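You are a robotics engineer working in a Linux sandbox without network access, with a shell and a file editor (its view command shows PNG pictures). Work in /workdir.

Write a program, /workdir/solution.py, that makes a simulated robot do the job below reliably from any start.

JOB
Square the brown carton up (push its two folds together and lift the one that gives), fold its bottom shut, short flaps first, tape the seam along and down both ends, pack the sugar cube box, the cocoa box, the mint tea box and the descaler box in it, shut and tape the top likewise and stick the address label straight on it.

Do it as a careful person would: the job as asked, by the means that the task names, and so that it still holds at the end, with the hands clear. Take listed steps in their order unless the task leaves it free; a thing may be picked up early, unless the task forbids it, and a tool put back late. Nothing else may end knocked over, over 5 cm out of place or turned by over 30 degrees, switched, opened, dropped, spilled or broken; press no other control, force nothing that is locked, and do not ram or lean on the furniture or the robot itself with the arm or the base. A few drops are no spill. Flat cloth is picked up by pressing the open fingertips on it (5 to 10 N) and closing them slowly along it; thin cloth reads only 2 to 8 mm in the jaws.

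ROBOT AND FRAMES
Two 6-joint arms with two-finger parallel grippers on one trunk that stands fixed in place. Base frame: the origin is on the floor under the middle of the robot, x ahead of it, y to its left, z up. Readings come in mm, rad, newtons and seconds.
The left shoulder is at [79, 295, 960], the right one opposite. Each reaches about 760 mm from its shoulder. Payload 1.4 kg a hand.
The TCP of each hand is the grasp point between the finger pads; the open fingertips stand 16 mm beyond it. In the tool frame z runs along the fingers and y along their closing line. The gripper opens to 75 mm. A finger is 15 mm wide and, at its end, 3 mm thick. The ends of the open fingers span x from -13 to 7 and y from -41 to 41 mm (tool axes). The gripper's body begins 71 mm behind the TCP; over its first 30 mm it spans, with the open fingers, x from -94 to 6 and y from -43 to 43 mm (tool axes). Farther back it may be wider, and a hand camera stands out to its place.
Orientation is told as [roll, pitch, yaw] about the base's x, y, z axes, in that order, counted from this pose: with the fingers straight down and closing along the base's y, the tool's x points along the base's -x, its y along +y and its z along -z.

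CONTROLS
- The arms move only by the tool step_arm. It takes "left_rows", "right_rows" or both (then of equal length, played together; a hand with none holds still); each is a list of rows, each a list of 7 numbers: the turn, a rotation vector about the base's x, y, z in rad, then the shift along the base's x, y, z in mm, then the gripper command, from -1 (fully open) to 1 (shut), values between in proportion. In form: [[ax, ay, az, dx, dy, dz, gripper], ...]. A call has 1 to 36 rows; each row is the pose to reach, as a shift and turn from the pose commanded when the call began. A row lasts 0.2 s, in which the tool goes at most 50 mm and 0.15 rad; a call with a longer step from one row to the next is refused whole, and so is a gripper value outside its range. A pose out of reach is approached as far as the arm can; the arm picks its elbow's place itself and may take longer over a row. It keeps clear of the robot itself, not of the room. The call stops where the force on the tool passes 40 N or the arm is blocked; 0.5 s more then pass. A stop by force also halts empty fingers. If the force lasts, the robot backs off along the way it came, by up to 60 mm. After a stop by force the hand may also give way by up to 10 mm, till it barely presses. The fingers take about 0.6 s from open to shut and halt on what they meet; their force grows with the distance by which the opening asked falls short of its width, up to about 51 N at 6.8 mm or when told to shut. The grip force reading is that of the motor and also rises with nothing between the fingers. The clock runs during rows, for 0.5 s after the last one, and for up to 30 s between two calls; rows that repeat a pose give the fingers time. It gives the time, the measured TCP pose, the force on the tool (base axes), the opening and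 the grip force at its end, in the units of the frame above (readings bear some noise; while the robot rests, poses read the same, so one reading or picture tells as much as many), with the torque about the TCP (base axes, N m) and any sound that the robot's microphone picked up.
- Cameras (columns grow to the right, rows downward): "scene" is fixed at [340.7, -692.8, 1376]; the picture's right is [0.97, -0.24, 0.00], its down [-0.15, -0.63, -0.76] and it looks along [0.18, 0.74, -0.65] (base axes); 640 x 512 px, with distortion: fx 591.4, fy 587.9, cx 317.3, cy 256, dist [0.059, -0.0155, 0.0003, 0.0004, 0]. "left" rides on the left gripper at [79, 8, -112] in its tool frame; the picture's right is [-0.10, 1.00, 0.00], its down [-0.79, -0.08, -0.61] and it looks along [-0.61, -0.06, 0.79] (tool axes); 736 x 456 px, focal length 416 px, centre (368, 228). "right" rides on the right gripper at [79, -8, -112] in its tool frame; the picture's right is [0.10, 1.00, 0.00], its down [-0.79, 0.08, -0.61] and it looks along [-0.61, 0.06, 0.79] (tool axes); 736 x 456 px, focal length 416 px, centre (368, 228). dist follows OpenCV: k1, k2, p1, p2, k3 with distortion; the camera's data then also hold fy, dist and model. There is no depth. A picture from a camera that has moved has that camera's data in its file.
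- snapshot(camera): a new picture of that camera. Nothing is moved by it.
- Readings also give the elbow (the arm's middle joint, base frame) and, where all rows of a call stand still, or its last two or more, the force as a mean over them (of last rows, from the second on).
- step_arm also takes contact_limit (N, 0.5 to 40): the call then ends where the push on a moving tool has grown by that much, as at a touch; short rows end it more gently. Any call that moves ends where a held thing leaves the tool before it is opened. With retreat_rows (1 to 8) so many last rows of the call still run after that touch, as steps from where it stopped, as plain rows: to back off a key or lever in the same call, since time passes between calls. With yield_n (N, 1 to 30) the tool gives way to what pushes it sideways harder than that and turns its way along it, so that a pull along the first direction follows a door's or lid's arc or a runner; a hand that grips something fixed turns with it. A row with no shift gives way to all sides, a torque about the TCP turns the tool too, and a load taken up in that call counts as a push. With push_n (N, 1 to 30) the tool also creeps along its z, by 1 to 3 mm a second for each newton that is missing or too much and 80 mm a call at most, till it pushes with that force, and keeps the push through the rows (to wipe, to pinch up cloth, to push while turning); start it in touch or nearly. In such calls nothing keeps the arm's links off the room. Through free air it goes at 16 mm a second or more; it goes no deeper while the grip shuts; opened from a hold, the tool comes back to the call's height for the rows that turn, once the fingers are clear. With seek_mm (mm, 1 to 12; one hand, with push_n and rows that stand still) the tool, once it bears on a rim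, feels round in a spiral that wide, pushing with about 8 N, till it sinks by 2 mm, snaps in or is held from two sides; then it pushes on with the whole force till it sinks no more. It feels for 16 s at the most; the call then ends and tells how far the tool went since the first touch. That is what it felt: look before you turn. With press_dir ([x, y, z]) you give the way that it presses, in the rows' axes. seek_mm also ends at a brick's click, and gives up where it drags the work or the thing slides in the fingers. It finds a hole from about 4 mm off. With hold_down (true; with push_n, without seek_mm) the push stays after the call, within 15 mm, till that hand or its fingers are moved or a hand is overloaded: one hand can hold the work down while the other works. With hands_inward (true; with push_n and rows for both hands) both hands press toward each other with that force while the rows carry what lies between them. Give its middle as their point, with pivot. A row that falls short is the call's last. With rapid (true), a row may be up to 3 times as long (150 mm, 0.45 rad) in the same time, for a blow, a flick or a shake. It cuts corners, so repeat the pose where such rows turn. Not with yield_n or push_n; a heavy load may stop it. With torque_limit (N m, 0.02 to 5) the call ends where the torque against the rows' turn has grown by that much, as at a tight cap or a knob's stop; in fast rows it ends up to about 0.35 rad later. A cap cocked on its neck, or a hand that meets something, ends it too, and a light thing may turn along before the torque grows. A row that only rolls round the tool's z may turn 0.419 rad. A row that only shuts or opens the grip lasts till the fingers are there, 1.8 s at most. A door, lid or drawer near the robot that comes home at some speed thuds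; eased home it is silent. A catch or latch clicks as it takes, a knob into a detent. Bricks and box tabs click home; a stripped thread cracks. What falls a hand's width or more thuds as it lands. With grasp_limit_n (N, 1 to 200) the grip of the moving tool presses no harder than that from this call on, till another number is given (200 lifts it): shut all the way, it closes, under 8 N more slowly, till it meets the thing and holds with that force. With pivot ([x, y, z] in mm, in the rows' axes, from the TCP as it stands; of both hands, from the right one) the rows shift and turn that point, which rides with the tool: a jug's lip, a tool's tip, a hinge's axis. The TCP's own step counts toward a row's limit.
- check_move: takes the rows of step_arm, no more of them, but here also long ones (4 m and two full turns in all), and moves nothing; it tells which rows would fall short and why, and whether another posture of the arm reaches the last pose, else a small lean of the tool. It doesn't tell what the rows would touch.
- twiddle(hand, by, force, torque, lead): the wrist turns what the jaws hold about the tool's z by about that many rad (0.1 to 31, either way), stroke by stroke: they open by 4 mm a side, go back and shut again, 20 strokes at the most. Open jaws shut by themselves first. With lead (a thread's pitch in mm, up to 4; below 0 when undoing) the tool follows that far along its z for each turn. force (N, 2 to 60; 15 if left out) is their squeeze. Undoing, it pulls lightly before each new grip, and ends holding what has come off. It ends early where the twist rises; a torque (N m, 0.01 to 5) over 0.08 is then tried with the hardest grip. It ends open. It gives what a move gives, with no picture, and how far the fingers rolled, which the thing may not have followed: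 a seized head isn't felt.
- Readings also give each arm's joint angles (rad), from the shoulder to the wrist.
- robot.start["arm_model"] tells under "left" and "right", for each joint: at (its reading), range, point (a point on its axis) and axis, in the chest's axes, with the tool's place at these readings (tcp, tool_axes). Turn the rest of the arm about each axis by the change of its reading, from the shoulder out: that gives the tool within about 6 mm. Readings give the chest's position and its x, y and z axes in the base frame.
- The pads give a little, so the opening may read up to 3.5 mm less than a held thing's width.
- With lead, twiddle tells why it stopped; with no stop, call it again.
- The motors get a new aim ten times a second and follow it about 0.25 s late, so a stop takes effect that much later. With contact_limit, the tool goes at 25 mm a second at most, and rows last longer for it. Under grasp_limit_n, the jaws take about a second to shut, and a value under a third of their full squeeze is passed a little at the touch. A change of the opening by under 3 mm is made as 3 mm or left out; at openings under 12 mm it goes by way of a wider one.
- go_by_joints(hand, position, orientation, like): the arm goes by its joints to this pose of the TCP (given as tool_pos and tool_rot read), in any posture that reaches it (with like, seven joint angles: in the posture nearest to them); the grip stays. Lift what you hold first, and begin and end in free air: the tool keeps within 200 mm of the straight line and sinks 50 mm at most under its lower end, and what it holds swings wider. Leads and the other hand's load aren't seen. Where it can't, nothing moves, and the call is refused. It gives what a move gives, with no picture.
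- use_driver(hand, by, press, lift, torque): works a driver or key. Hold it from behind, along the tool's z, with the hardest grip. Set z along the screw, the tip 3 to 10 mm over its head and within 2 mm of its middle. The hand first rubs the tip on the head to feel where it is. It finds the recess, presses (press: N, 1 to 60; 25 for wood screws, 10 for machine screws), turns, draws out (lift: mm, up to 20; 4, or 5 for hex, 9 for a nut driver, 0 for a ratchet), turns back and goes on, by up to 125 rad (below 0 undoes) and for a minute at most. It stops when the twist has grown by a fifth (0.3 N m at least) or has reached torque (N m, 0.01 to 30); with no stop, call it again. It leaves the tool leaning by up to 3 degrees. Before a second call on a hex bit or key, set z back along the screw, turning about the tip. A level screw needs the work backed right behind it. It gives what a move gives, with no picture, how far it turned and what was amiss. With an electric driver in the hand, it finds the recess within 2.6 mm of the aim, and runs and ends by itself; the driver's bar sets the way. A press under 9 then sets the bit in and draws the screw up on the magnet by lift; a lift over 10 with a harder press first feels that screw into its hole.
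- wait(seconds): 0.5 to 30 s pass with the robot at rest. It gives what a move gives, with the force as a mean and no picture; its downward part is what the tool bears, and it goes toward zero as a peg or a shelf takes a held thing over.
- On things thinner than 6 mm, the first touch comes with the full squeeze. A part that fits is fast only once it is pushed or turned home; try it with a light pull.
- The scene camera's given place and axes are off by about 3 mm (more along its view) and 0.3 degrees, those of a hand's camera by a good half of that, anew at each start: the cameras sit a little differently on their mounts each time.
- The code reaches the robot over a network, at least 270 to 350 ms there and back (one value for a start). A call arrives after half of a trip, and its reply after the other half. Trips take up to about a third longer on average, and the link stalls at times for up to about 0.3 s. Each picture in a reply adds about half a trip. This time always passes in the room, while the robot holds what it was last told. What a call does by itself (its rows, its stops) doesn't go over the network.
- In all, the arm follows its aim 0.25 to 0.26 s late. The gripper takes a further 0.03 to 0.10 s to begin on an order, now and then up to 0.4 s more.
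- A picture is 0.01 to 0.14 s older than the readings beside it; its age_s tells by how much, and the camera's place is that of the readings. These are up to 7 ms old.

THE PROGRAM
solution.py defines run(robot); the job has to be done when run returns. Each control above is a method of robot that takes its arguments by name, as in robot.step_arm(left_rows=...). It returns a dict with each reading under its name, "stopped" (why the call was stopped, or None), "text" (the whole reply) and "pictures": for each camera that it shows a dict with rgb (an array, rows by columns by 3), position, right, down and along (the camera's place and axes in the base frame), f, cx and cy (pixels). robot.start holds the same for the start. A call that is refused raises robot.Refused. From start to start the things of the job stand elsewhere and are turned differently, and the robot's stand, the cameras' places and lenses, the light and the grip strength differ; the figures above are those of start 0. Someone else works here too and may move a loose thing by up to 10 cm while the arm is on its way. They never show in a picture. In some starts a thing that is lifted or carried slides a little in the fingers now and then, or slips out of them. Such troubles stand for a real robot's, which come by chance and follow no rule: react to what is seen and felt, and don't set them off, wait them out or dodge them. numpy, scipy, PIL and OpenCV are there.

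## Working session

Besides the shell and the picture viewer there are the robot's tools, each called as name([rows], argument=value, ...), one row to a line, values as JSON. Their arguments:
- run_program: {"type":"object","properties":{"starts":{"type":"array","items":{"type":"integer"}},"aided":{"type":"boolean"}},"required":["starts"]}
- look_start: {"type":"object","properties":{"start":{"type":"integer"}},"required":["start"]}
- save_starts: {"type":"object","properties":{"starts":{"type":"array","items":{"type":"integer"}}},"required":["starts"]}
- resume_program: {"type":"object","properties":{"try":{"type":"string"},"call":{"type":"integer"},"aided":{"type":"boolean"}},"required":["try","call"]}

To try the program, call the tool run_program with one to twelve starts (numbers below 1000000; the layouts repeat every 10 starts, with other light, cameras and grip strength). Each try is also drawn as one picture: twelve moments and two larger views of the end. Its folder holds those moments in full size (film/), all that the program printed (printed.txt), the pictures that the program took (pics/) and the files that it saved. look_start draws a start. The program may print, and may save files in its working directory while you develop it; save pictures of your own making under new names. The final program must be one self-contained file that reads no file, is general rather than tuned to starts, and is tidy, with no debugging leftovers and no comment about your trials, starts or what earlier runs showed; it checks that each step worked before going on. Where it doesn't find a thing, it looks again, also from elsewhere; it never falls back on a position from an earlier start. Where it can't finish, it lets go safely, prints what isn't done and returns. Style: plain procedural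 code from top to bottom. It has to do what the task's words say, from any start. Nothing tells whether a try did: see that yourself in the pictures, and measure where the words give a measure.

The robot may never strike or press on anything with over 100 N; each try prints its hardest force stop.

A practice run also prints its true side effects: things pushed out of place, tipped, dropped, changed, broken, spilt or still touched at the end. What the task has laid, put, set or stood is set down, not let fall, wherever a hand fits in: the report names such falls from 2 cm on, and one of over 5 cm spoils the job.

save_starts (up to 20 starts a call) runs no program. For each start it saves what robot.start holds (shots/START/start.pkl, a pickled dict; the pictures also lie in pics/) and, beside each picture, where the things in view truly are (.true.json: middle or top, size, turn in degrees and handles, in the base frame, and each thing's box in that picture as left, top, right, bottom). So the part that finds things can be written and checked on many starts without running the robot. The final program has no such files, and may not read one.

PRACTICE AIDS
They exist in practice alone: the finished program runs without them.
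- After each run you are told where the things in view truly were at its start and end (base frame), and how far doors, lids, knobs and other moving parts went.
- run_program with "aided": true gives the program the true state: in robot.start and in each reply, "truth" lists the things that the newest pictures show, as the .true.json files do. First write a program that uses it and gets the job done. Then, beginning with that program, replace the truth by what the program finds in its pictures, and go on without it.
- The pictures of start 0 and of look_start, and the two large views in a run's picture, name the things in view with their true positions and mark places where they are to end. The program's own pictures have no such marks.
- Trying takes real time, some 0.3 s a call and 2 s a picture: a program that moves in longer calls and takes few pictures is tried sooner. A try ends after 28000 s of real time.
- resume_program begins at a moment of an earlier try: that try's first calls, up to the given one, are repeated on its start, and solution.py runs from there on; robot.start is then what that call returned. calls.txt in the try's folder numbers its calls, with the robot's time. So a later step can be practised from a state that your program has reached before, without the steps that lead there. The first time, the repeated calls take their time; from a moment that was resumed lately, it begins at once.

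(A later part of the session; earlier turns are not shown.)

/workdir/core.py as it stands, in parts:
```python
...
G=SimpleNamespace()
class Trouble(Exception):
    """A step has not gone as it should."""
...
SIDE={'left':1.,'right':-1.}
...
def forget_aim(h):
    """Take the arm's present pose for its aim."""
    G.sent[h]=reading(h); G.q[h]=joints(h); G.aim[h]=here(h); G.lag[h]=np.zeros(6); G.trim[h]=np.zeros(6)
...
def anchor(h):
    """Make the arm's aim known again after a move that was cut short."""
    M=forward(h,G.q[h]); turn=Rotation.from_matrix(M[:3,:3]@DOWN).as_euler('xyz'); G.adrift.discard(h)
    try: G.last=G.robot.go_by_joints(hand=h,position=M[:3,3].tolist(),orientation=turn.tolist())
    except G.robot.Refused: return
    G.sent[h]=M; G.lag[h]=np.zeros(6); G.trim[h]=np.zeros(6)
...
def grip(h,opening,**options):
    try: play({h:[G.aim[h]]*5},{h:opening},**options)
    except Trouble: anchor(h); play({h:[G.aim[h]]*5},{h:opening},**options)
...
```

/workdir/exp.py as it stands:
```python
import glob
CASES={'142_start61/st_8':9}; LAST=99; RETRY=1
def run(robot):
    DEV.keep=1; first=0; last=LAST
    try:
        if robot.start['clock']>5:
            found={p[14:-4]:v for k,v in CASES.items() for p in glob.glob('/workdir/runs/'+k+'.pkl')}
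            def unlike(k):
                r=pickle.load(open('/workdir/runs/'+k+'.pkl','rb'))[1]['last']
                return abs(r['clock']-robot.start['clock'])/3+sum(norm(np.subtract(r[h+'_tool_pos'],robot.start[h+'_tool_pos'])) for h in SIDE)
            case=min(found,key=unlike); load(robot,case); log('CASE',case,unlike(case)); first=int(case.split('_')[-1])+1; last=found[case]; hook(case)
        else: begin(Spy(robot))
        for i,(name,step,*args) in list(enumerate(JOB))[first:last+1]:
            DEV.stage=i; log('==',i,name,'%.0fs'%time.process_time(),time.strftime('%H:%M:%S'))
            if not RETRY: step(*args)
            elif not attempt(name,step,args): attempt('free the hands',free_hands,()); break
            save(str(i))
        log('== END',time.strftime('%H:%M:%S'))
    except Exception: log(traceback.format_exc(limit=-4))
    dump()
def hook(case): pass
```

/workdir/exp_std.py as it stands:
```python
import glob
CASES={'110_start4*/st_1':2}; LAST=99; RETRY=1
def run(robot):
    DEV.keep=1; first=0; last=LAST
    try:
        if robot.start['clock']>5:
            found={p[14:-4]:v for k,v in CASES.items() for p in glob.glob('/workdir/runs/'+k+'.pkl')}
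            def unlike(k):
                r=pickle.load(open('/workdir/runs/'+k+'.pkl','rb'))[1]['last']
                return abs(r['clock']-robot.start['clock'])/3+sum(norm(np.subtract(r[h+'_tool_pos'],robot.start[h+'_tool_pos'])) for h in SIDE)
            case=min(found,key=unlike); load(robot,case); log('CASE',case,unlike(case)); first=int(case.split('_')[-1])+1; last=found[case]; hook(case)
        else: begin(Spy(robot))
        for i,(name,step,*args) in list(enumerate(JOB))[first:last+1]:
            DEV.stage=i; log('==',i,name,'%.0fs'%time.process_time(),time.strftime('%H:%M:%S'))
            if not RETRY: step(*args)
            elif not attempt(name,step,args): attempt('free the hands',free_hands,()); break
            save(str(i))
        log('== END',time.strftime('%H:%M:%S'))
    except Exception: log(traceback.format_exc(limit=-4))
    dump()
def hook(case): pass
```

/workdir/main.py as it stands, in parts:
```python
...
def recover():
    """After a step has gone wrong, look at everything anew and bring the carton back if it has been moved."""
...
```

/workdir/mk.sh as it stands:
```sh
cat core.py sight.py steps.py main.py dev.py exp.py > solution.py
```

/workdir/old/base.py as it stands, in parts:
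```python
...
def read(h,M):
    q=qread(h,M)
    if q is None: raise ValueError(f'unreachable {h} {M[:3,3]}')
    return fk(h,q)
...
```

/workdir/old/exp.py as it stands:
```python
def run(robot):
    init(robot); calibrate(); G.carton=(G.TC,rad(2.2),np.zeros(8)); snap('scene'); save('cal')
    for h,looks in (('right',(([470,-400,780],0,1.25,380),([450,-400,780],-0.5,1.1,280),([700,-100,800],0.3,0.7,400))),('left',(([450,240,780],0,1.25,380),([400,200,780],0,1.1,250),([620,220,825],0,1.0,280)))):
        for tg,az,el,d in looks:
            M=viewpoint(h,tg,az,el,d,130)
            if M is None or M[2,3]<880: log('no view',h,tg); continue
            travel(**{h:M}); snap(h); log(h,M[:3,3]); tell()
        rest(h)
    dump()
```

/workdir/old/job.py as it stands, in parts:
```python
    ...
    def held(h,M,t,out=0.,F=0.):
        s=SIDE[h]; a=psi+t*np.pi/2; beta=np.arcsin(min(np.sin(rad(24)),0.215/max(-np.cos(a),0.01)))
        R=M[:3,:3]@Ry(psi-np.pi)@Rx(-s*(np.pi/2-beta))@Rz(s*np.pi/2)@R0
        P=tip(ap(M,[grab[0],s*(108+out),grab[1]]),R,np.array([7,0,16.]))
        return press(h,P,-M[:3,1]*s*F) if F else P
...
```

resume_program(try="142_start61", call=205, aided=true)

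```text
start 61: the program ran to its end; ended at 771 s after 80 calls; force stops 0; side effects: none; picture: runs/145_start61/film.png
truly, at the start (base frame, mm): sugar cube box middle [404.0, 217.0, 768.0], turned -25.0 degrees; brown carton inside top [485.0, 19.0, 828.0], turned -111.0 degrees; cocoa box middle [395.0, 318.0, 770.0], turned 11.0 degrees; mint tea box middle [541.0, 225.0, 770.0], turned 28.0 degrees; descaler box middle [549.0, 333.0, 765.0], turned -4.0 degrees; address label middle [646.0, 283.0, 825.0], turned -89.0 degrees; brown carton back bottom flap middle [390.0, -106.0, 761.0], turned to 0.0 degrees (shut 90.0, open 0.0); brown carton right bottom flap middle [383.0, -135.0, 754.0], turned to -0.0 degrees (shut 90.0, open 0.0); brown carton front bottom flap middle [443.0, 35.0, 752.0], turned to 0.0 degrees (shut 90.0, open 0.0); brown carton back wall middle [473.0, -137.0, 761.0], turned to 178.0 degrees (shut 90.0, open 0.0); brown carton left bottom flap middle [458.0, 61.0, 758.0], turned to 0.0 degrees (shut 90.0, open 0.0); brown carton right wall middle [463.0, -165.0, 754.0], turned to 2.0 degrees (shut 90.0, open 0.0); brown carton left wall middle [537.0, 31.0, 758.0], turned to 2.0 degrees (shut 90.0, open 0.0); brown carton back top flap middle [556.0, -169.0, 761.0], turned to 0.0 degrees (shut 90.0, open 0.0); brown carton front top flap middle [610.0, -28.0, 752.0], turned to 0.0 degrees (shut 90.0, open 0.0); brown carton left top flap middle [617.0, 1.0, 758.0], turned to 0.0 degrees (shut 90.0, open 0.0)
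truly, at the end (base frame, mm): brown carton middle [446.0, -153.0, 876.0], turned -36.0 degrees; sugar cube box middle [404.0, 217.0, 768.0], turned -25.0 degrees; brown carton inside top [490.0, -90.0, 921.0], turned -36.0 degrees; cocoa box middle [395.0, 318.0, 770.0], turned 11.0 degrees; mint tea box middle [541.0, 225.0, 770.0], turned 28.0 degrees; descaler box middle [549.0, 333.0, 765.0], turned -4.0 degrees; address label middle [646.0, 283.0, 825.0], turned -89.0 degrees; teal t-shirt middle [487.0, 593.0, 799.0], its own corners (two of the hem, then the upper outer ends) [[495.0, 500.0, 758.0], [469.0, 603.0, 757.0], [611.0, 512.0, 767.0], [428.0, 525.0, 756.0]], the middle of its top edge [519.0, 701.0, 759.0], 12% lying open; kit crate middle [510.0, 601.0, 792.0], turned 0.0 degrees; red tape gun middle [513.0, -383.0, 779.0], turned 51.0 degrees
truly, parts that move: brown carton back bottom flap turns from 90 (shut) to 0 (open) degrees: 0 at the start, 0 to 90.6 on the way, 90.5 at the end; brown carton right bottom flap turns from 90 (shut) to 0 (open) degrees: -0 at the start, -0 to 99.3 on the way, 99.2 at the end; brown carton front bottom flap turns from 90 (shut) to 0 (open) degrees: 0 at the start, 0 to 90.6 on the way, 90.4 at the end; brown carton back wall turns from 90 (shut) to 0 (open) degrees: 178 at the start, 92.5 to 178 on the way, 92.6 at the end; brown carton left bottom flap turns from 90 (shut) to 0 (open) degrees: 0 at the start, 0 to 99.9 on the way, 99.8 at the end; brown carton right wall turns from 90 (shut) to 0 (open) degrees: 2 at the start, 2 to 87.5 on the way, 87.4 at the end; brown carton left wall turns from 90 (shut) to 0 (open) degrees: 2 at the start, 2 to 87.5 on the way, 87.5 at the end; brown carton back top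 flap turns from 90 (shut) to 0 (open) degrees: 0 at the start, 0 to 0 on the way, 0 at the end
```

```bash
cd /workdir && grep -v "^#\|locate\|SEE [a-su-z]\|route\|  roll" runs/145_start61/dbg.txt | cut -c1-200; grep "^#2[0-3][0-9] " runs/145_start61/dbg.txt | cut -c1-160
```

```text
CASE 142_start61/st_8 0.5999999999999943
== 9 tape the seam 1s 14:01:13
  SEE tape gun [ 645. -305.  779.] 51 err [1.8 1.1 0. ] 1.1
  gun aside 9 score 14.8
  carton ['scene'] [ 0.4 -0.1] [-0.2  0.  -0.7 -5.3  1.6  0. ] seen 0.22 agree 1.00 doubt 0.8 cover 18235
  carton ['scene'] [-0.5  0.6] [ 0.3 -0. ] seen 0.24 agree 1.00 doubt 0.8 cover 14457
  straddle 1.7936570571876604 44.976102695929086
  touch [  -3.5 -115.1    3.9]
  far
  down 113.67087026643745 1.6961002101301403
  sounds [' rip, rip rip', ' rip rip rip rip, rip rip, rip rip, rip', ' rip rip ']
  carton ['scene'] [ 0.  -5.2] [ 3.3 -0. ] seen 1.00 agree 0.94 doubt 0.3 cover 50055
  seam [1. 1. 1. 1. 1. 1. 1. 1. 1. 1. 1. 1. 1.]
SAVED 9 call 285
== END 14:03:34
#206 t=576 R [ 431.3 -389.2  956.6] e=[ 2.7  0.7 -4.8] F=[ 0.4 -0.8 -0.9] w=74.9; 
#208 t=582 R [ 503.  -432.5  841.7] e=[ 2.3  0.3 -0.3] F=[-3.5  1.6  0.4] w=49.8; 
#209 t=583 R [ 501.4 -432.2  782.2] e=[ 0.6  0.6 -1.8] F=[-0.6  0.   2.1] w=49.8; 
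#210 t=585 R [ 501.4 -432.5  782.6] e=[ 0.7  0.2 -1.4] F=[ 1.7 -0.8 -0.7] w=49.8; 
#211 t=586 R [ 499.  -431.5  781.6] e=[-1.8  1.4 -2.4] F=[ 3.6 -1.1 -1. ] w=49.8; 
#212 t=587 R [ 499.9 -432.9  782.6] e=[-1.   0.1 -1.4] F=[-1.6  1.9 -1.3] w=49.8; 
#213 t=588 R [ 501.4 -434.5  774.5] e=[ 0.7 -1.6  2.5] F=[-0.2 -0.2  2. ] w=49.8; 
#214 t=590 R [ 500.8 -433.2  772.3] e=[ 0.  -0.4  0.3] F=[-1.4  1.   1.7] w=49.8; 
#215 t=592 R [ 501.4 -431.9  770.5] e=[ 0.7  0.9 -1.5] F=[-1.5  0.3  1.4] w=21.7; 
#216 t=594 R [ 499.2 -431.   806. ] e=[-1.8  2.1 -6. ] F=[ 1.8  0.  -6.6] w=21.7; 
#217 t=603 R [ 631.  -192.5 1173.1] e=[-0.8  0.1  1.1] F=[ 0.1 -0.8 -2.4] w=21.7; 
#218 t=610 L [ 458.9  -64.7 1016.7] e=[ 2.8 -5.2  4.7] F=[-6.4  5.5 -3.4] w=74.9; 
#220 t=612 R [ 645.1 -192.5 1086.6] e=[-0.1 -0.7  3.6] F=[ 5.6 -0.8 -1.2] w=21.7; 
#222 t=615 L [ 456.2  -57.8 1002.6] e=[ -0.2   2.2 -10. ] F=[ 4.8 -4.1  1.5] w=74.9; 
#223 t=616 L [ 455.4  -58.8 1013.3] e=[-0.7  1.   1. ] F=[ 2.7 -1.6  0.5] w=74.9; 
#224 t=617 L [ 456.1  -59.4 1013.6] e=[-0.   0.4  1.4] F=[ 1.9  0.  -0.2] w=74.9; 
#225 t=618 L [455.4 -59.8 993.7] e=[-0.8  0.  -0.6] F=[ 9.6 -8.   4.8] w=74.9; 
#226 t=620 L [456.3 -60.6 986.9] e=[ 2.5 -3.2 10.6] F=[ 5.7 -5.1  4.9] w=72.2; 
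#227 t=622 L [456.9 -60.  969.8] e=[ 10.7 -10.1  20.6] F=[0.2 0.6 4. ] w=65.4; 
#228 t=624 L [456.5 -60.1 961.7] e=[ 18.8 -18.8  38.8] F=[ 4.  -2.4  9.5] w=54.0; 
#229 t=625 L [456.1 -59.1 951.7] e=[ 24.7 -24.   47.1] F=[ 4.6 -4.2 10.6] w=44.5; 
#230 t=626 L [455.3 -58.2 940.7] e=[ 30.5 -29.5  51.9] F=[-0.1 -0.2  8.5] w=37.2; 
#231 t=628 L [455.1 -56.9 939.3] e=[ 36.9 -34.7  61.9] F=[-1.6  0.8 10.8] w=34.6; 
#233 t=630 R [ 630.2 -177.7 1068.1] e=[ 2.1  0.3 -5. ] F=[ 7.4 -1.2 -3.5] w=21.7; 
#234 t=631 R [ 629.  -178.8 1072.8] e=[ 1.  -0.8 -0.2] F=[ 4.8 -0.3 -3.6] w=21.7; 
#235 t=632 R [ 627.4 -178.7 1071.5] e=[-0.5 -0.8 -1.6] F=[ 6.8 -0.8 -3.9] w=21.7; 
#236 t=634 R [ 627.  -178.3 1071.9] e=[-0.9 -0.4 -1.1] F=[-1.4  0.2 -5.2] w=21.7; 
#237 t=638 R [ 619.7 -173.  1070.1] e=[ 23.9 -26.4  21.1] F=[ 4.6 -3.6 -3.5] w=21.7; ['heard: rip']
#238 t=641 R [ 622.1 -172.8 1098.8] e=[ 24.6 -28.   12.1] F=[ 3.3 -4.1 -6.2] w=21.7; ['heard: rip, rip']
#239 t=642 R [ 620.4 -167.3 1106.1] e=[ 17.6 -20.2  12.2] F=[ 6.8 -3.3 -4.2] w=21.7; 
```

View /workdir/runs/145_start61/film.png

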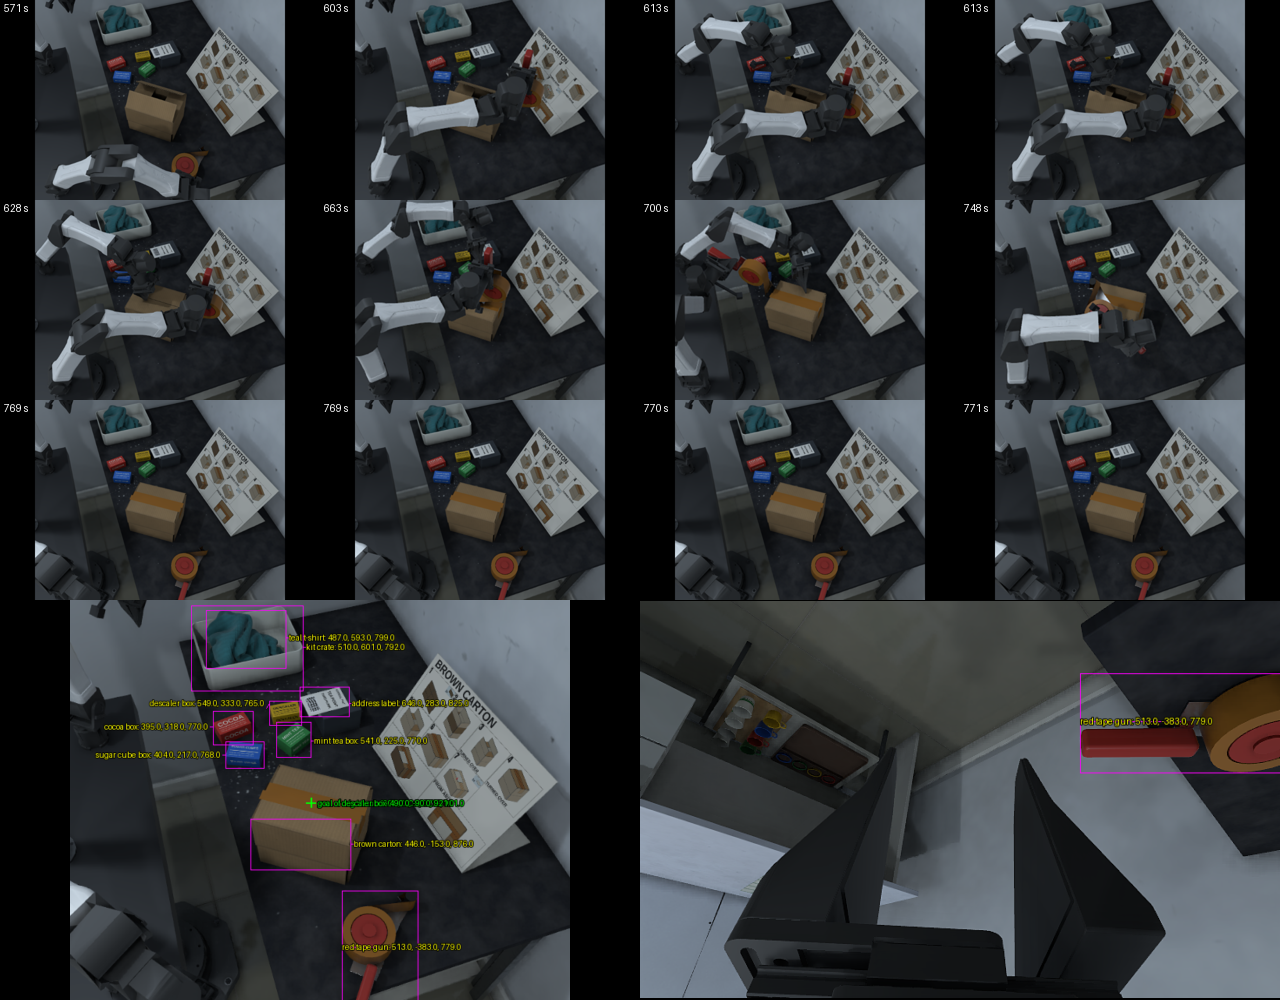

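```bash
cd /workdir && grep "^#21[5-9]\|^#22[0-4]" runs/142_start61/dbg.txt | cut -c1-200; for r in 62 67; do echo == $r; grep -n -B3 -A3 "TROUBLE" runs/142_start$r/dbg.txt | grep -v "locate\|SEE [a-su-z]\|route\|carton \[" | cut -c1-200 | head -24; done
```

```text
#215 t=592 R [ 499.3 -433.   768.7] e=[-1.4  0.3 -3.3] F=[-0.2  0.3  1.7] w=21.7; 
#216 t=594 R [ 499.7 -432.5  805. ] e=[-1.1  0.9 -7. ] F=[ 3.6 -0.3 -5.8] w=21.7; 
#217 t=597 R [ 583.4 -389.9  922.6] e=[ -53.1 -210.8 -267.8] F=[-0.2  0.3 -0.9] w=0.0; ['stopped in row 6 (right hand): the held thing left the tool; the commanded pose is now the measured one']
#218 t=598 R [ 583.9 -390.   922.7] e=[ 0.4 -0.1  0.2] F=[1.1 0.2 0.9] w=0.0; 
#219 t=599 R [ 583.1 -390.9  923. ] e=[-0.8 -0.9  0.3] F=[-9.1  3.4 -2.1] w=0.0; 
#220 t=601 R [ 566.8 -395.6  958.8] e=[-0.8 -0.2 -5.5] F=[-5.2  3.  -3.2] w=0.0; 
#221 t=604 R [ 168.5 -448.3 1005.4] e=[ 0.5 -0.5  0.5] F=[ 1.9 -0.7  2. ] w=0.0; 
#224 t=612 R [ 476.6 -390.8  948.7] e=[-1.4  1.1  1.2] F=[-4.1  0.4 -0.7] w=74.5; 
== 62
392-#273 t=752 L [ 233.9  518.1 1002.3] e=[-2.  -0.7 -3.3] F=[2.4 3.4 1.5] w=75.0; 
393-  tail [1.  1.  1.  1.  1.  1.  1.  1.  1.  0.2 0.  0.  0.  0.  0.  0.  0.  0.  0. ]
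394-  far tail 40
395:TROUBLE the tape did not run off in one piece [('tape', 1205)]
--
867-#580 t=1592 R [ 476.  -423.9  809.7] e=[-0.5  0.4 -2.2] F=[-1.1  1.  -6.9] w=21.8; 
869-#581 t=1596 R [ 550.2 -391.2  933.6] e=[-119.7 -189.3 -183.7] F=[-0.3 -0.1  0.4] w=0.0; ['stopped in row 5 (right hand): the held thing left the tool; the commanded pose is now the measured one']
870:TROUBLE a move was cut short (stopped in row 5 (right hand): the held thing left the tool; the commanded pose is now the measured one) [('tape', 1202), ('run_gun', 1168), ('travel', 305)]
871-#582 t=1597 R [ 550.1 -391.5  933.7] e=[-0.1 -0.3  0.1] F=[0.3 0.1 0.3] w=0.0; 
872-#583 t=1598 R [ 549.5 -392.3  933.6] e=[-0.6 -0.9 -0.1] F=[-0.1 -0.5 -0.8] w=0.0; 
873-#584 t=1600 R [ 535.7 -396.4  971.4] e=[ 0.4  0.1 -4.5] F=[-1.3  1.  -2.4] w=0.0; 
--
884-#588 t=1611 R [ 485.2 -407.5  962.3] e=[-0.9  1.4  0.9] F=[-5.4  0.8 -2.2] w=74.6; 
886-  SEE tape gun [ 659. -286.  779.] 72 err [2.6 3.3 0. ] 0.7
887:TROUBLE a pose is out of reach of the right arm [('tape', 1202), ('turn_gun', 1095), ('carry_gun', 1087), ('take_gun', 1078), ('travel', 296)]
888-#590 t=1612 R [ 485.5 -407.2  962.5] e=[0.3 0.2 0.1] F=[ 3.7 -1.6  1.4] w=74.6; 
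889-#591 t=1614 R [ 481.5 -406.1  979.9] e=[ 0.3  0.3 -4.6] F=[-2.   0.5 -0.6] w=74.6; 
890-#592 t=1618 R [  84.4 -485.8 1002.5] e=[-3.  -0.6 -0.1] F=[ 1.1 -0.9  2.3] w=74.6; 
--
898-#595 t=1624 R [ 488.2 -406.6  962.4] e=[0.8 2.4 1. ] F=[-9.3  2.2 -3.6] w=74.6; 
900-  SEE tape gun [ 660. -286.  779.] 72 err [3.1 2.9 0. ] 0.8
901:TROUBLE a pose is out of reach of the right arm [('tape', 1202), ('turn_gun', 1095), ('carry_gun', 1087), ('take_gun', 1078), ('travel', 296)]
902-#597 t=1626 R [ 487.9 -406.4  963.1] e=[-0.4  0.3  0.7] F=[-7.4  0.7 -2.3] w=74.6; 
903-#598 t=1627 R [ 484.9 -405.5  979.4] e=[-0.2  0.3 -0.7] F=[-1.2 -0.4  0.2] w=74.6; 
== 67
569-#363 t=1022 L [409.1 125.7 824.7] e=[ 1.5 -0.6 -0.3] F=[ 3.3 -1.4  0.9] w=74.9; 
570-#364 t=1023 L [406.9 126.7 823.2] e=[-0.8  0.5 -1.8] F=[ 3.7 -0.9 -0.4] w=74.9; 
572:TROUBLE the sugar cube box is not where it was [('pack', 1253), ('take_box', 1233), ('spot', 591)]
573-#366 t=1025 L [404.9 128.4 821.1] e=[-2.   1.7 -2.1] F=[ 3.7 -1.6 -0.3] w=74.9; 
574-#367 t=1026 L [401.4 128.1 864.4] e=[-3.   1.6 -3.8] F=[-0.1  0.5 -4. ] w=74.9; 
575-#368 t=1030 L [231.  521.1 999.6] e=[-2.  -0.6 -1. ] F=[2.3 2.5 0.8] w=74.9; 
--
921-#593 t=1619 R [ 501.2 -514.6  808.5] e=[ 2.2  0.  -3.5] F=[-0.2 -0.2 -7.5] w=22.0; 
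923-#594 t=1622 R [ 579.8 -463.   885.7] e=[ -84.7 -283.8 -231.1] F=[-2.   0.9 -0.7] w=0.0; ['stopped in row 6 (right hand): the held thing left the tool; the commanded pose is now the measured one']
924:TROUBLE a move was cut short (stopped in row 6 (right hand): the held thing left the tool; the commanded pose is now the measured one) [('tape', 1202), ('run_gun', 1168), ('travel', 305)]
925-#595 t=1623 R [ 579.9 -463.   886.2] e=[ 0.1 -0.   0.5] F=[ 2.2 -2.2  1. ] w=0.0; 
926-#596 t=1624 R [ 579.3 -463.9  886.1] e=[-0.6 -0.9 -0.1] F=[-0.7  0.8 -0.7] w=0.0; 
927-#597 t=1626 R [ 561.1 -467.   924.9] e=[ 0.1 -0.9 -2. ] F=[ 3.7 -1.5 -0.9] w=0.0; 
--
940-#603 t=1638 R [ 489.8 -455.7  963.4] e=[0.9 1.9 2.1] F=[-6.   2.7 -2.8] w=75.1; 
942-  SEE tape gun [ 685. -367.  779.] 60 err [ 3.2 -2.8  0. ] 0.3
943:TROUBLE a pose is out of reach of the right arm [('tape', 1202), ('turn_gun', 1095), ('carry_gun', 1087), ('take_gun', 1078), ('travel', 296)]
944-#605 t=1639 R [ 490.5 -454.4  965. ] e=[0.6 1.4 1.6] F=[-1.5  0.7  0.2] w=75.1; 
945-#606 t=1641 R [ 493.1 -455.4 1000.3] e=[10.1 -2.1  1.7] F=[-8.2  4.  -3.8] w=75.1; 
946-#607 t=1644 R [ 242.2 -513.   999.8] e=[-0.3 -1.3 -0. ] F=[ 4.4 -3.   3.1] w=75.1; 
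--
954-#610 t=1648 R [ 491.8 -456.9  963.7] e=[2.2 2.7 2.4] F=[-7.8  2.4 -2.4] w=75.1; 
956-  SEE tape gun [ 685. -365.  779.] 60 err [ 4.8 -2.1  0. ] 0.4
957:TROUBLE a pose is out of reach of the right arm [('tape', 1202), ('turn_gun', 1095), ('carry_gun', 1087), ('take_gun', 1078), ('travel', 296)]
```

```bash
cd /workdir && python3 - <<'EOF'
s=open('exp.py').read()
s=s.replace("def hook(case): pass","""def hook(case):
    G.last=G.robot.start
    for h in SIDE: forget_aim(h); anchor(h)
    G.sought='tape gun'; recover()""")
open('exp.py','w').write(s)
EOF
sh mk.sh
```

```text
(no output)
```

resume_program(try="142_start61", call=221, aided=true)

```text
start 61: the program ran to its end; ended at 878 s after 125 calls; force stops 0; side effects: none; picture: runs/146_start61/film.png
truly, at the start (base frame, mm): sugar cube box middle [404.0, 217.0, 768.0], turned -25.0 degrees; brown carton inside top [485.0, 19.0, 828.0], turned -111.0 degrees; cocoa box middle [395.0, 318.0, 770.0], turned 11.0 degrees; mint tea box middle [541.0, 225.0, 770.0], turned 28.0 degrees; descaler box middle [549.0, 333.0, 765.0], turned -4.0 degrees; address label middle [646.0, 283.0, 825.0], turned -89.0 degrees; brown carton back bottom flap middle [390.0, -106.0, 761.0], turned to 0.0 degrees (shut 90.0, open 0.0); brown carton right bottom flap middle [383.0, -135.0, 754.0], turned to -0.0 degrees (shut 90.0, open 0.0); brown carton front bottom flap middle [443.0, 35.0, 752.0], turned to 0.0 degrees (shut 90.0, open 0.0); brown carton back wall middle [473.0, -137.0, 761.0], turned to 178.0 degrees (shut 90.0, open 0.0); brown carton left bottom flap middle [458.0, 61.0, 758.0], turned to 0.0 degrees (shut 90.0, open 0.0); brown carton right wall middle [463.0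, -165.0, 754.0], turned to 2.0 degrees (shut 90.0, open 0.0); brown carton left wall middle [537.0, 31.0, 758.0], turned to 2.0 degrees (shut 90.0, open 0.0); brown carton back top flap middle [556.0, -169.0, 761.0], turned to 0.0 degrees (shut 90.0, open 0.0); brown carton front top flap middle [610.0, -28.0, 752.0], turned to 0.0 degrees (shut 90.0, open 0.0); brown carton left top flap middle [617.0, 1.0, 758.0], turned to 0.0 degrees (shut 90.0, open 0.0)
truly, at the end (base frame, mm): brown carton middle [444.0, -143.0, 876.0], turned -39.0 degrees; sugar cube box middle [404.0, 217.0, 768.0], turned -25.0 degrees; cocoa box middle [395.0, 318.0, 770.0], turned 11.0 degrees; mint tea box middle [541.0, 225.0, 770.0], turned 28.0 degrees; descaler box middle [549.0, 333.0, 765.0], turned -4.0 degrees; address label middle [646.0, 283.0, 825.0], turned -89.0 degrees; teal t-shirt middle [487.0, 593.0, 799.0], its own corners (two of the hem, then the upper outer ends) [[495.0, 500.0, 758.0], [469.0, 603.0, 757.0], [611.0, 512.0, 767.0], [428.0, 525.0, 756.0]], the middle of its top edge [519.0, 701.0, 759.0], 12% lying open; kit crate middle [510.0, 601.0, 792.0], turned 0.0 degrees; brown carton front bottom flap middle [460.0, -122.0, 955.0], turned to 43.0 degrees (shut 90.0, open 0.0)
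truly, parts that move: brown carton back bottom flap turns from 90 (shut) to 0 (open) degrees: 0 at the start, 0 to 43 on the way, 42.8 at the end; brown carton right bottom flap turns from 90 (shut) to 0 (open) degrees: -0 at the start, -0 to 99.3 on the way, 99.3 at the end; brown carton front bottom flap turns from 90 (shut) to 0 (open) degrees: 0 at the start, 0 to 43.3 on the way, 43 at the end; brown carton back wall turns from 90 (shut) to 0 (open) degrees: 178 at the start, 92.5 to 178 on the way, 92.6 at the end; brown carton left bottom flap turns from 90 (shut) to 0 (open) degrees: 0 at the start, 0 to 99.9 on the way, 99.8 at the end; brown carton right wall turns from 90 (shut) to 0 (open) degrees: 2 at the start, 2 to 87.5 on the way, 87.4 at the end; brown carton left wall turns from 90 (shut) to 0 (open) degrees: 2 at the start, 2 to 87.5 on the way, 87.4 at the end; brown carton back top flap turns from 90 (shut) to 0 (open) degrees: 0 at the start, 0 to 0 on the way, 0 at the end
Could not tape the seam: the tape gun is not to be seen.
Could not tape the seam: the tape gun is not to be seen.
Could not tape the seam: the tape gun is not to be seen.
Could not tape the seam: the tape gun is not to be seen.
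Could not tape the seam: the tape gun is not to be seen.
```

```bash
cd /workdir && grep -v "SEE [a-su-z]\|route\|  roll\|locate [a-su-z]\|carton \[" runs/146_start61/dbg.txt | cut -c1-170 | head -70
```

```text
CASE 142_start61/st_8 478.46400801929843
#206 t=608 L [ 236.6  521.  1004.4] e=[ 0.7 -0.6 -0. ] F=[-0.3  0.2 -0.1] w=15.6; 
#207 t=609 R [ 520.5 -243.2 1242.2] e=[  0.3  -1.1 -12.8] F=[-4.3  0.7 -5.6] w=21.7; 
#208 t=611 L [ 237.2  520.6 1003.9] e=[ 0.6 -0.4 -0.5] F=[-1.7 -1.4 -0.7] w=15.6; R [ 522.6 -244.  1236.9] e=[ 1.8 -0.6 -5. ] F=[ 3.4 -0.9  1.9] w=49.8; ['heard: thud']
#209 t=612 L [ 230.8  511.1 1046.1] e=[-0.9 -0.6 -2. ] F=[-2.6 -0.9 -4. ] w=15.6; 
#210 t=614 R [ 513.6 -258.9 1241.7] e=[ 0.8  0.3 -3.1] F=[-4.5  3.3 -4.2] w=49.8; 
#211 t=616 L [ 235.1  517.6 1004. ] e=[-0.3  1.2  0.2] F=[2.7 3.  2.2] w=15.6; 
#212 t=621 R [ 168.6 -448.5 1005.3] e=[ 0.6 -0.8  0.4] F=[ 2.5 -2.3  3. ] w=49.8; 
  locate tape gun ['scene'] [ 68.  167.8   0.4] seen 1.00 agree 0.43 fill 0.48 doubt 3.5
#215 t=629 R [ 426.8 -367.3  997.5] e=[-0.4  2.   0.7] F=[-5.1  1.  -2. ] w=74.9; 
  locate tape gun ['right'] [ 79.6 170.8   0.7] seen 0.92 agree 0.47 fill 0.52 doubt 3.8
  SEE tape gun [651. -76. 779.] 88 err [-222.   29.    0.] 45.3
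  best of rated 1.00 @1 shove_postures.<locals>.<lambda>
  best of rated 1.00 @1 shove_postures.<locals>.on_the_way
  best of rated 0.67 @7 shove_postures.<locals>.<lambda>
  best of rated 0.67 @14 shove_postures.<locals>.on_the_way
#217 t=636 L [352.4  31.9 888.1] e=[-0.3 -0.2 -0.4] F=[-0.2  3.7  0.4] w=0.0; 
#218 t=640 R [ 605.1 -123.3  892.8] e=[1.5 0.1 4.3] F=[-0.4 -0.9  1.9] w=0.0; 
#220 t=643 L [367.3  23.5 888.1] e=[ 0.1  0.2 -0.4] F=[-2.4  2.   0.7] w=0.0; R [ 585.6 -114.2  878.4] e=[ -3.5   0.3 -10.2] F=[ 8.5 -1.3 -0.2] w=0.0; 
#221 t=644 R [ 589.9 -114.9  888.6] e=[ 0.8 -0.3  0.1] F=[-0.7  0.6 -2.5] w=0.0; 
#222 t=648 L [375.   17.7 889.7] e=[-12.8  20.9 -19.6] F=[-6.   3.1 -0.6] w=0.0; R [ 576.8 -108.7  887.7] e=[ 29.  -22.7  -0.2] F=[ 2.4 -3.1 -1.2] w=0.0; 
#223 t=650 L [389.9 -19.7 891.2] e=[-10.5  24.9 -21.3] F=[-7.8  7.4  1.3] w=0.0; R [ 575.2 -171.1  888. ] e=[ 29.9 -22.6   0.5] F=[ 9.9 -3.2 -1.4] w=0.0; 
#224 t=653 L [369.6  -2.9 886.4] e=[-0.1  0.2 -2.2] F=[ 3.4 -3.9 -2.6] w=0.0; R [ 598.7 -192.5  897.7] e=[ 1.8 -0.9  9.2] F=[-7.6  2.2 -0.6] w=0.0; 
#225 t=660 L [ 234.8  515.1 1002.7] e=[-0.7 -1.4 -1. ] F=[ 0.4 -0.6 -1.9] w=0.0; 
#226 t=666 R [ 168.3 -447.8 1009.2] e=[ 0.4 -0.2  4.4] F=[ 1.8 -2.7  0. ] w=0.0; 
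== 9 tape the seam 9s 14:05:22
  best of rated 1.00 @1 turn_gun.<locals>.ratings
  best of rated 1.00 @1 carry_gun.<locals>.ratings
  carry -0.3 [ 0.6  0.  -0.8]
#228 t=671 R [ 505.  -281.8  953.7] e=[ 1.2 -0.1  6.3] F=[-4.8  0.4 -2.5] w=74.9; 
  locate tape gun ['right'] [  0.9 -22.6  -0.5] seen 0.76 agree 0.57 fill 0.43 doubt 4.2
#230 t=675 R [ 168.7 -447.5 1009.2] e=[0.8 0.2 4.4] F=[ 0.4 -0.4  0.3] w=74.9; 
  locate tape gun ['scene'] [ 48.  153.1  -0.5] seen 0.61 agree 0.30 fill 0.68 doubt 1.5
#232 t=680 R [ 476.8 -232.9  986.8] e=[-0.8  1.   5.8] F=[-5.8 -1.4 -1.6] w=74.9; 
  locate tape gun ['right'] [115.7 113.7  -0.7] seen 0.27 agree 0.36 fill 0.89 doubt 2.6
#234 t=684 R [ 413.7 -263.6 1064.4] e=[ 0.7 -0.5  4.5] F=[ 0.6  0.5 -1.8] w=74.9; 
  locate tape gun ['right'] [ 36.7 -16.6   0.6] seen 0.74 agree 0.35 fill 0.46 doubt 6.2
#236 t=687 R [ 456.3 -156.1 1033.7] e=[-1.5  0.6  4.9] F=[-3.7 -1.4 -1.9] w=74.9; 
  locate tape gun ['right'] [-183.5   10.     0.7] seen 0.01 agree 0.00 fill 0.00 doubt 58.3
#238 t=690 R [ 338.3 -199.3 1065.2] e=[0.4 0.  5.4] F=[3.3 2.1 3. ] w=74.9; 
  locate tape gun ['right'] [ 1.  28.   0.4] seen 0.40 agree 0.00 fill 0.24 doubt 58.3
#240 t=693 R [ 327.6 -299.  1063.8] e=[ 0.7 -2.1  4. ] F=[ 3.8 -0.   2.8] w=74.9; 
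  locate tape gun ['right'] [ 86.6 130.4  -0.4] seen 0.25 agree 0.57 fill 0.91 doubt 6.4
#242 t=696 R [ 456.1 -194.  1034.2] e=[-1.3 -0.4  5.4] F=[-5.5 -1.3 -3.3] w=74.9; 
  locate tape gun ['right'] [ -6.1 -18.5  -0.7] seen 0.21 agree 0.89 fill 0.97 doubt 5.3
TROUBLE the tape gun is not to be seen [('tape', 1214), ('turn_gun', 1107), ('carry_gun', 1099), ('take_gun', 1087), ('inspect', 599), ('find', 589)]
#244 t=698 R [ 455.9 -194.5 1038.8] e=[-0.2 -0.5  4.5] F=[-5.5 -0.3 -4.4] w=74.9; 
#245 t=700 R [ 435.7 -200.4 1077.5] e=[-0.1 -0.9  3.5] F=[ 0.1  0.9 -1.4] w=74.9; 
#246 t=704 R [ 167.1 -448.  1009.4] e=[-0.8 -0.4  4.7] F=[-0.9 -0.1 -0.3] w=74.9; 
  best of rated 1.00 @1 turn_gun.<locals>.ratings
  best of rated 1.00 @1 carry_gun.<locals>.ratings
  carry -0.3 [ 0.6  0.  -0.8]
#249 t=714 R [ 504.6 -280.9  954. ] e=[0.8 0.8 6.6] F=[-5.9 -0.1 -1.5] w=74.9; 
  locate tape gun ['right'] [  1.1 -22.2  -0.5] seen 0.76 agree 0.57 fill 0.43 doubt 4.3
#251 t=719 R [ 168.5 -448.  1010.1] e=[ 0.6 -0.4  5.4] F=[ 2.  -1.6  1.8] w=74.9; 
  locate tape gun ['scene'] [ 47.8 153.1  -0.5] seen 0.60 agree 0.31 fill 0.68 doubt 1.5
#253 t=724 R [ 476.7 -232.4  986.4] e=[-0.9  1.6  5.4] F=[-5.2 -0.6 -1.4] w=74.9; 
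  locate tape gun ['right'] [111.9 115.6  -0.7] seen 0.27 agree 0.32 fill 0.90 doubt 2.5
#255 t=727 R [ 413.1 -263.8 1065.1] e=[ 0.1 -0.7  5.2] F=[ 0.1  1.1 -1.9] w=74.9; 
  locate tape gun ['right'] [ 33.4 -19.9   0.4] seen 0.78 agree 0.35 fill 0.39 doubt 6.4
#257 t=730 R [ 457.  -155.6 1036.3] e=[-0.6  1.1  7.5] F=[-5.5 -3.  -3.4] w=74.9; 
  locate tape gun ['right'] [-183.5   -8.     0.7] seen 0.02 agree 0.00 fill 0.00 doubt 58.3
#259 t=734 R [ 337.8 -199.6 1064.8] e=[-0.2 -0.3  4.9] F=[3.5 2.1 2.9] w=74.9; 
  locate tape gun ['right'] [-8.  23.5  0.5] seen 0.40 agree 0.00 fill 0.25 doubt 58.3
#261 t=737 R [ 325.8 -298.3 1064.2] e=[-1.1 -1.3  4.3] F=[ 3.3 -0.1  2.7] w=74.9; 
  locate tape gun ['right'] [ 89.4 129.9  -0.4] seen 0.25 agree 0.57 fill 0.91 doubt 6.4
#263 t=740 R [ 458.  -192.  1034.9] e=[0.6 1.6 6.2] F=[-2.7 -1.1 -1.6] w=74.9; 
  locate tape gun ['right'] [55.  41.5 -0.6] seen 0.23 agree 0.00 fill 0.40 doubt 58.3
TROUBLE the tape gun is not to be seen [('tape', 1214), ('turn_gun', 1107), ('carry_gun', 1099), ('take_gun', 1087), ('inspect', 599), ('find', 589)]
#265 t=742 R [ 456.9 -190.6 1039.7] e=[-1.1  1.3  4.7] F=[-3.4 -1.7 -2.3] w=74.9; 
```

View /workdir/runs/146_start61/film.png

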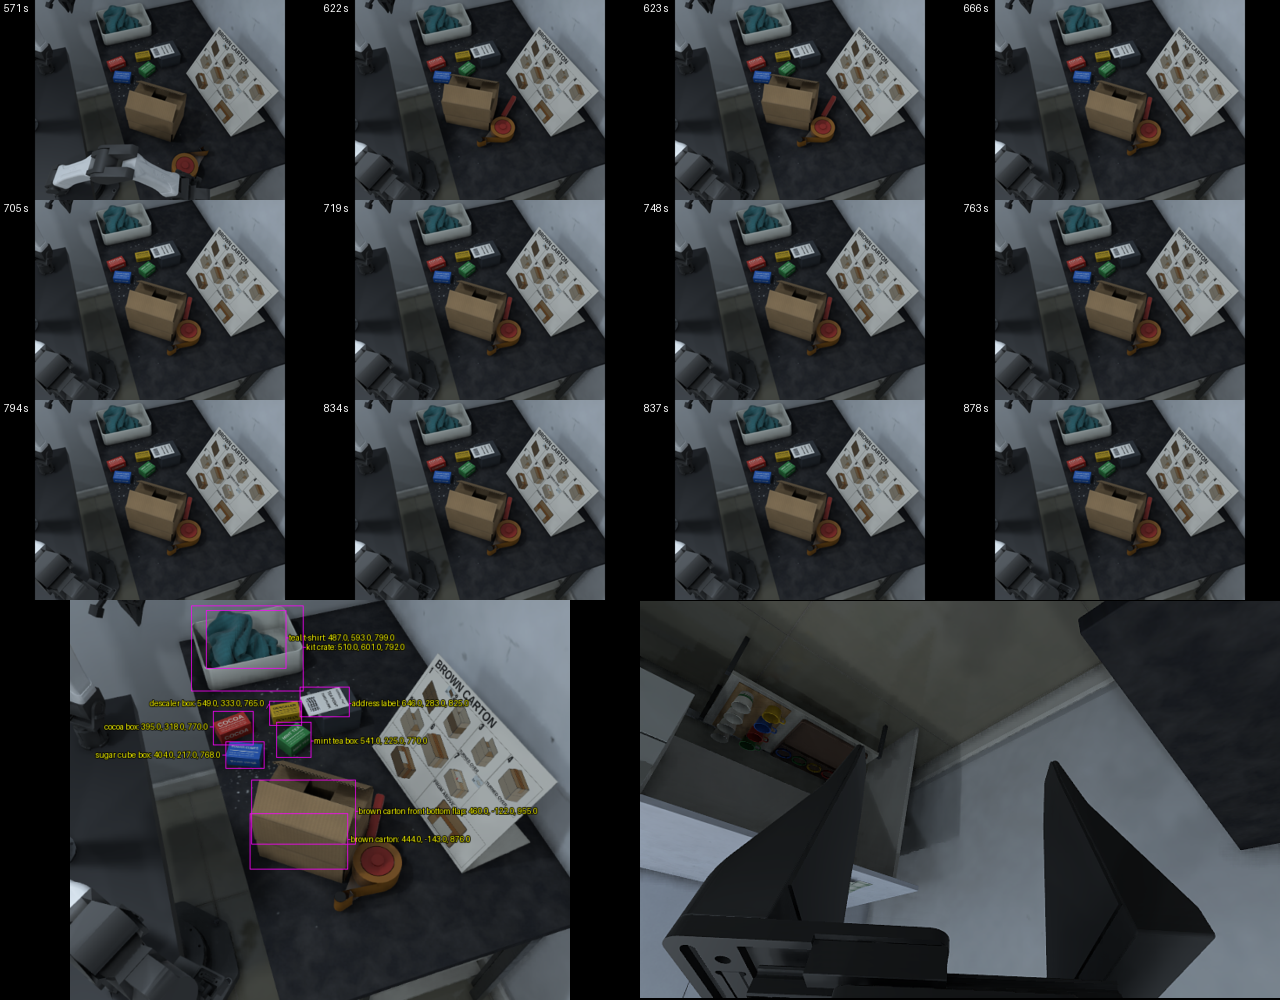

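```bash
cd /workdir && ls -d runs/14[3-4]*; for r in runs/143* runs/144*; do echo $r; grep -v "route\|locate" $r/dbg.txt | cut -c1-190 | head -40; cat $r/printed.txt | head -30 | cut -c1-200; done
```

```text
runs/143_start61
runs/144_start69
runs/143_start61
CASE 142_start61/st_8 0.5999999999999943
== 9 tape the seam 1s 13:46:04
#206 t=576 R [ 430.7 -389.5  957.4] e=[ 2.1  0.4 -4.1] F=[-1.  -0.5 -1.5] w=74.9; 
  SEE tape gun [ 646. -307.  779.] 51 err [1.1 0.  0. ] 1.0
#208 t=582 R [ 502.8 -433.4  840.9] e=[ 1.9  0.4 -1.1] F=[-3.9  1.7  0.2] w=49.8; 
#209 t=583 R [ 500.9 -433.   782. ] e=[-0.1  0.9 -2. ] F=[-3.8  1.2  2.7] w=49.8; 
#210 t=585 R [ 501.3 -433.1  781.8] e=[ 0.3  0.7 -2.2] F=[ 1.9 -0.9 -0.2] w=49.8; 
#211 t=586 R [ 498.8 -433.   780.8] e=[-2.3  0.8 -3.2] F=[-3.4  1.2  0.2] w=49.8; 
#212 t=587 R [ 502.4 -435.5  785.3] e=[ 1.5 -1.7  1.3] F=[-1.2  0.5 -1. ] w=49.8; 
#213 t=588 R [ 503.2 -435.9  777.2] e=[ 2.4 -2.1  5.2] F=[ 0.2 -0.2  1.5] w=49.8; 
#214 t=590 R [ 499.6 -434.5  770.8] e=[-1.3 -0.7 -1.2] F=[-0.7  0.3  1.4] w=49.8; 
#215 t=591 R [ 499.2 -433.3  769.9] e=[-1.8  0.5 -2.1] F=[-3.8  1.2  1.8] w=49.8; 
#216 t=592 R [ 502.3 -434.6  772.5] e=[ 1.5 -0.8  0.5] F=[-4.1  1.   0.2] w=49.8; 
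#217 t=594 R [ 502.5 -434.7  772.7] e=[ 1.6 -0.9  0.7] F=[-5.   1.6  0.3] w=21.7; 
#218 t=596 R [ 502.4 -433.6  808.2] e=[ 1.5  0.3 -3.8] F=[ 2.6 -0.2 -7.1] w=21.7; 
  ROW [ 518.4 -427.9  828.7] roller [ 651.8 -289.7  845.8] end [ 459.1 -514.9  830.9] [-0.38, 0.83, 1.28, 1.02, 1.51, 1.84]
  ROW [ 534.6 -421.5  846.3] roller [ 655.  -273.1  872.4] end [ 482.6 -512.9  844.4] [-0.37, 0.83, 1.22, 1.02, 1.48, 1.78]
  ROW [ 549.6 -414.5  864.6] roller [ 655.5 -256.8  898.4] end [ 505.5 -509.9  859.5] [-0.36, 0.82, 1.17, 1.02, 1.45, 1.71]
  ROW [ 563.4 -407.   883.7] roller [ 653.2 -241.1  923.6] end [ 527.8 -505.8  876.1] [-0.34, 0.82, 1.11, 1.02, 1.41, 1.64]
  ROW [ 575.8 -399.2  903.3] roller [ 648.5 -226.1  947.7] end [ 549.1 -500.6  894.3] [-0.33, 0.82, 1.06, 1.02, 1.38, 1.58]
  ROW [ 586.8 -390.9  923.4] roller [ 641.6 -212.   970.4] end [ 569.5 -494.2  913.9] [-0.32, 0.81, 1.01, 1.02, 1.35, 1.51]
  ROW [ 596.5 -382.2  943.9] roller [ 632.6 -198.8  991.6] end [ 588.6 -486.8  935. ] [-0.31, 0.81, 0.95, 1.02, 1.31, 1.44]
  ROW [ 604.8 -373.3  964.8] roller [ 621.9 -186.8 1011.2] end [ 606.3 -478.2  957.4] [-0.3, 0.81, 0.9, 1.02, 1.28, 1.38]
  ROW [ 611.7 -364.   985.8] roller [ 609.9 -176.  1028.9] end [ 622.5 -468.6  981.1] [-0.29, 0.8, 0.85, 1.02, 1.25, 1.31]
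#219 t=598 R [ 520.2 -426.2  827.2] e=[ 1.9  1.9 -1.6] F=[ 4.3 -1.6 -5.3] w=21.7; 
   q [-0.38, 0.84, 1.26, 1.02, 1.5, 1.84] [-0.36, 0.14, -0.04]
#222 t=600 R [ 538.  -415.3  848.7] e=[3.6 6.7 2.4] F=[-1.7 -0.2 -4.2] w=30.0; 
   q [-0.37, 0.83, 1.21, 1.03, 1.44, 1.77] [-0.05, -0.04, -0.04]
#225 t=603 R [ 551.1 -410.4  862.6] e=[ 1.5  4.4 -2.1] F=[-7.8  2.1 -7.3] w=21.7; 
   q [-0.35, 0.84, 1.16, 1.03, 1.43, 1.71] [-0.41, -0.03, -0.07]
#228 t=605 R [ 563.3 -403.3  879.9] e=[-0.1  4.  -3.8] F=[-4.7  1.3 -7.4] w=21.7; 
   q [-0.34, 0.83, 1.11, 1.02, 1.4, 1.65] [-0.36, 0.03, -0.05]
#231 t=607 R [ 574.5 -395.5  899.1] e=[-1.4  3.9 -4.2] F=[-5.5  0.6 -7. ] w=21.7; 
   q [-0.33, 0.82, 1.06, 1.03, 1.37, 1.59] [-0.34, 0.02, -0.01]
#234 t=609 R [ 587.1 -386.8  923.7] e=[0.2 4.2 0.2] F=[ 7.9 -2.4 -4.5] w=21.7; 
   q [-0.32, 0.82, 1.0, 1.03, 1.34, 1.52] [-0.29, 0.14, -0.06]
#237 t=611 R [ 595.4 -378.7  942.7] e=[-1.3  3.7 -1.3] F=[ 7.5 -2.8 -2.5] w=21.7; 
   q [-0.31, 0.82, 0.95, 1.03, 1.3, 1.45] [-0.34, 0.14, -0.06]
#240 t=613 R [ 603.9 -370.4  962.1] e=[-1.1  3.2 -2.8] F=[-6.4  0.9 -7.7] w=21.7; 
   q [-0.3, 0.82, 0.89, 1.04, 1.26, 1.38] [-0.37, -0.02, -0.06]
runs/144_start69
[('brown carton', [418.0, -150.0, 878.0], None), ('brown carton front bottom flap', [436.0, -130.0, 956.0], 43.3), ('brown carton left bottom flap', [418.0, -48.0, 918.0], 99.2), ('brown carton back bgrep: runs/144_start69/dbg.txt: No such file or directory
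```

```bash
cd /workdir && grep -h "locate tape gun" runs/1[12]*_start*/dbg.txt runs/142_start*/dbg.txt | sed 's/.*gun \[.\([a-z]*\).*seen/\1/' | awk '{print $1,$4,$6,$8,$2}' | sort -k2 -n | head -12; cp exp_std.py exp.py; python3 - <<'EOF'
s=open('exp.py').read()
s=s.replace("def hook(case): pass","""ROW=4; OPEN=[50,50,50]; AFTER=1
def hook(case):
    global play
    real=play
    def once(paths,openings={},**o):
        global play
        if G.held['right'] and 'right' in paths and len(paths['right'])>12:
            play=real; n=len(paths['right']); ws=[0]*ROW+OPEN+[0]*99
            if AFTER>5: return real(paths,{'right':ws[:n]})
            n=ROW+len(OPEN)+AFTER; real({'right':paths['right'][:n]},{'right':ws[:n]}); grip('right',0); raise Trouble('test slip')
        return real(paths,openings,**o)
    play=once""")
s=s.replace(s.split('\n')[1],"CASES={'142_start61/st_8':9}; LAST=99; RETRY=1")
open('exp.py','w').write(s)
EOF
sh mk.sh
```

```text
right 0.00 0.00 58.3 0.00
right 0.00 0.00 58.3 0.00
right 0.00 0.00 58.3 0.00
right 0.00 0.00 58.3 0.00
right 0.00 0.00 58.3 0.00
right 0.00 0.00 58.3 0.00
right 0.00 0.00 58.3 0.23
right 0.00 0.00 58.3 0.25
right 0.00 0.06 58.3 0.60
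right 0.00 0.07 58.3 0.57
right 0.00 0.08 58.3 0.57
right 0.00 0.08 58.3 0.57
```

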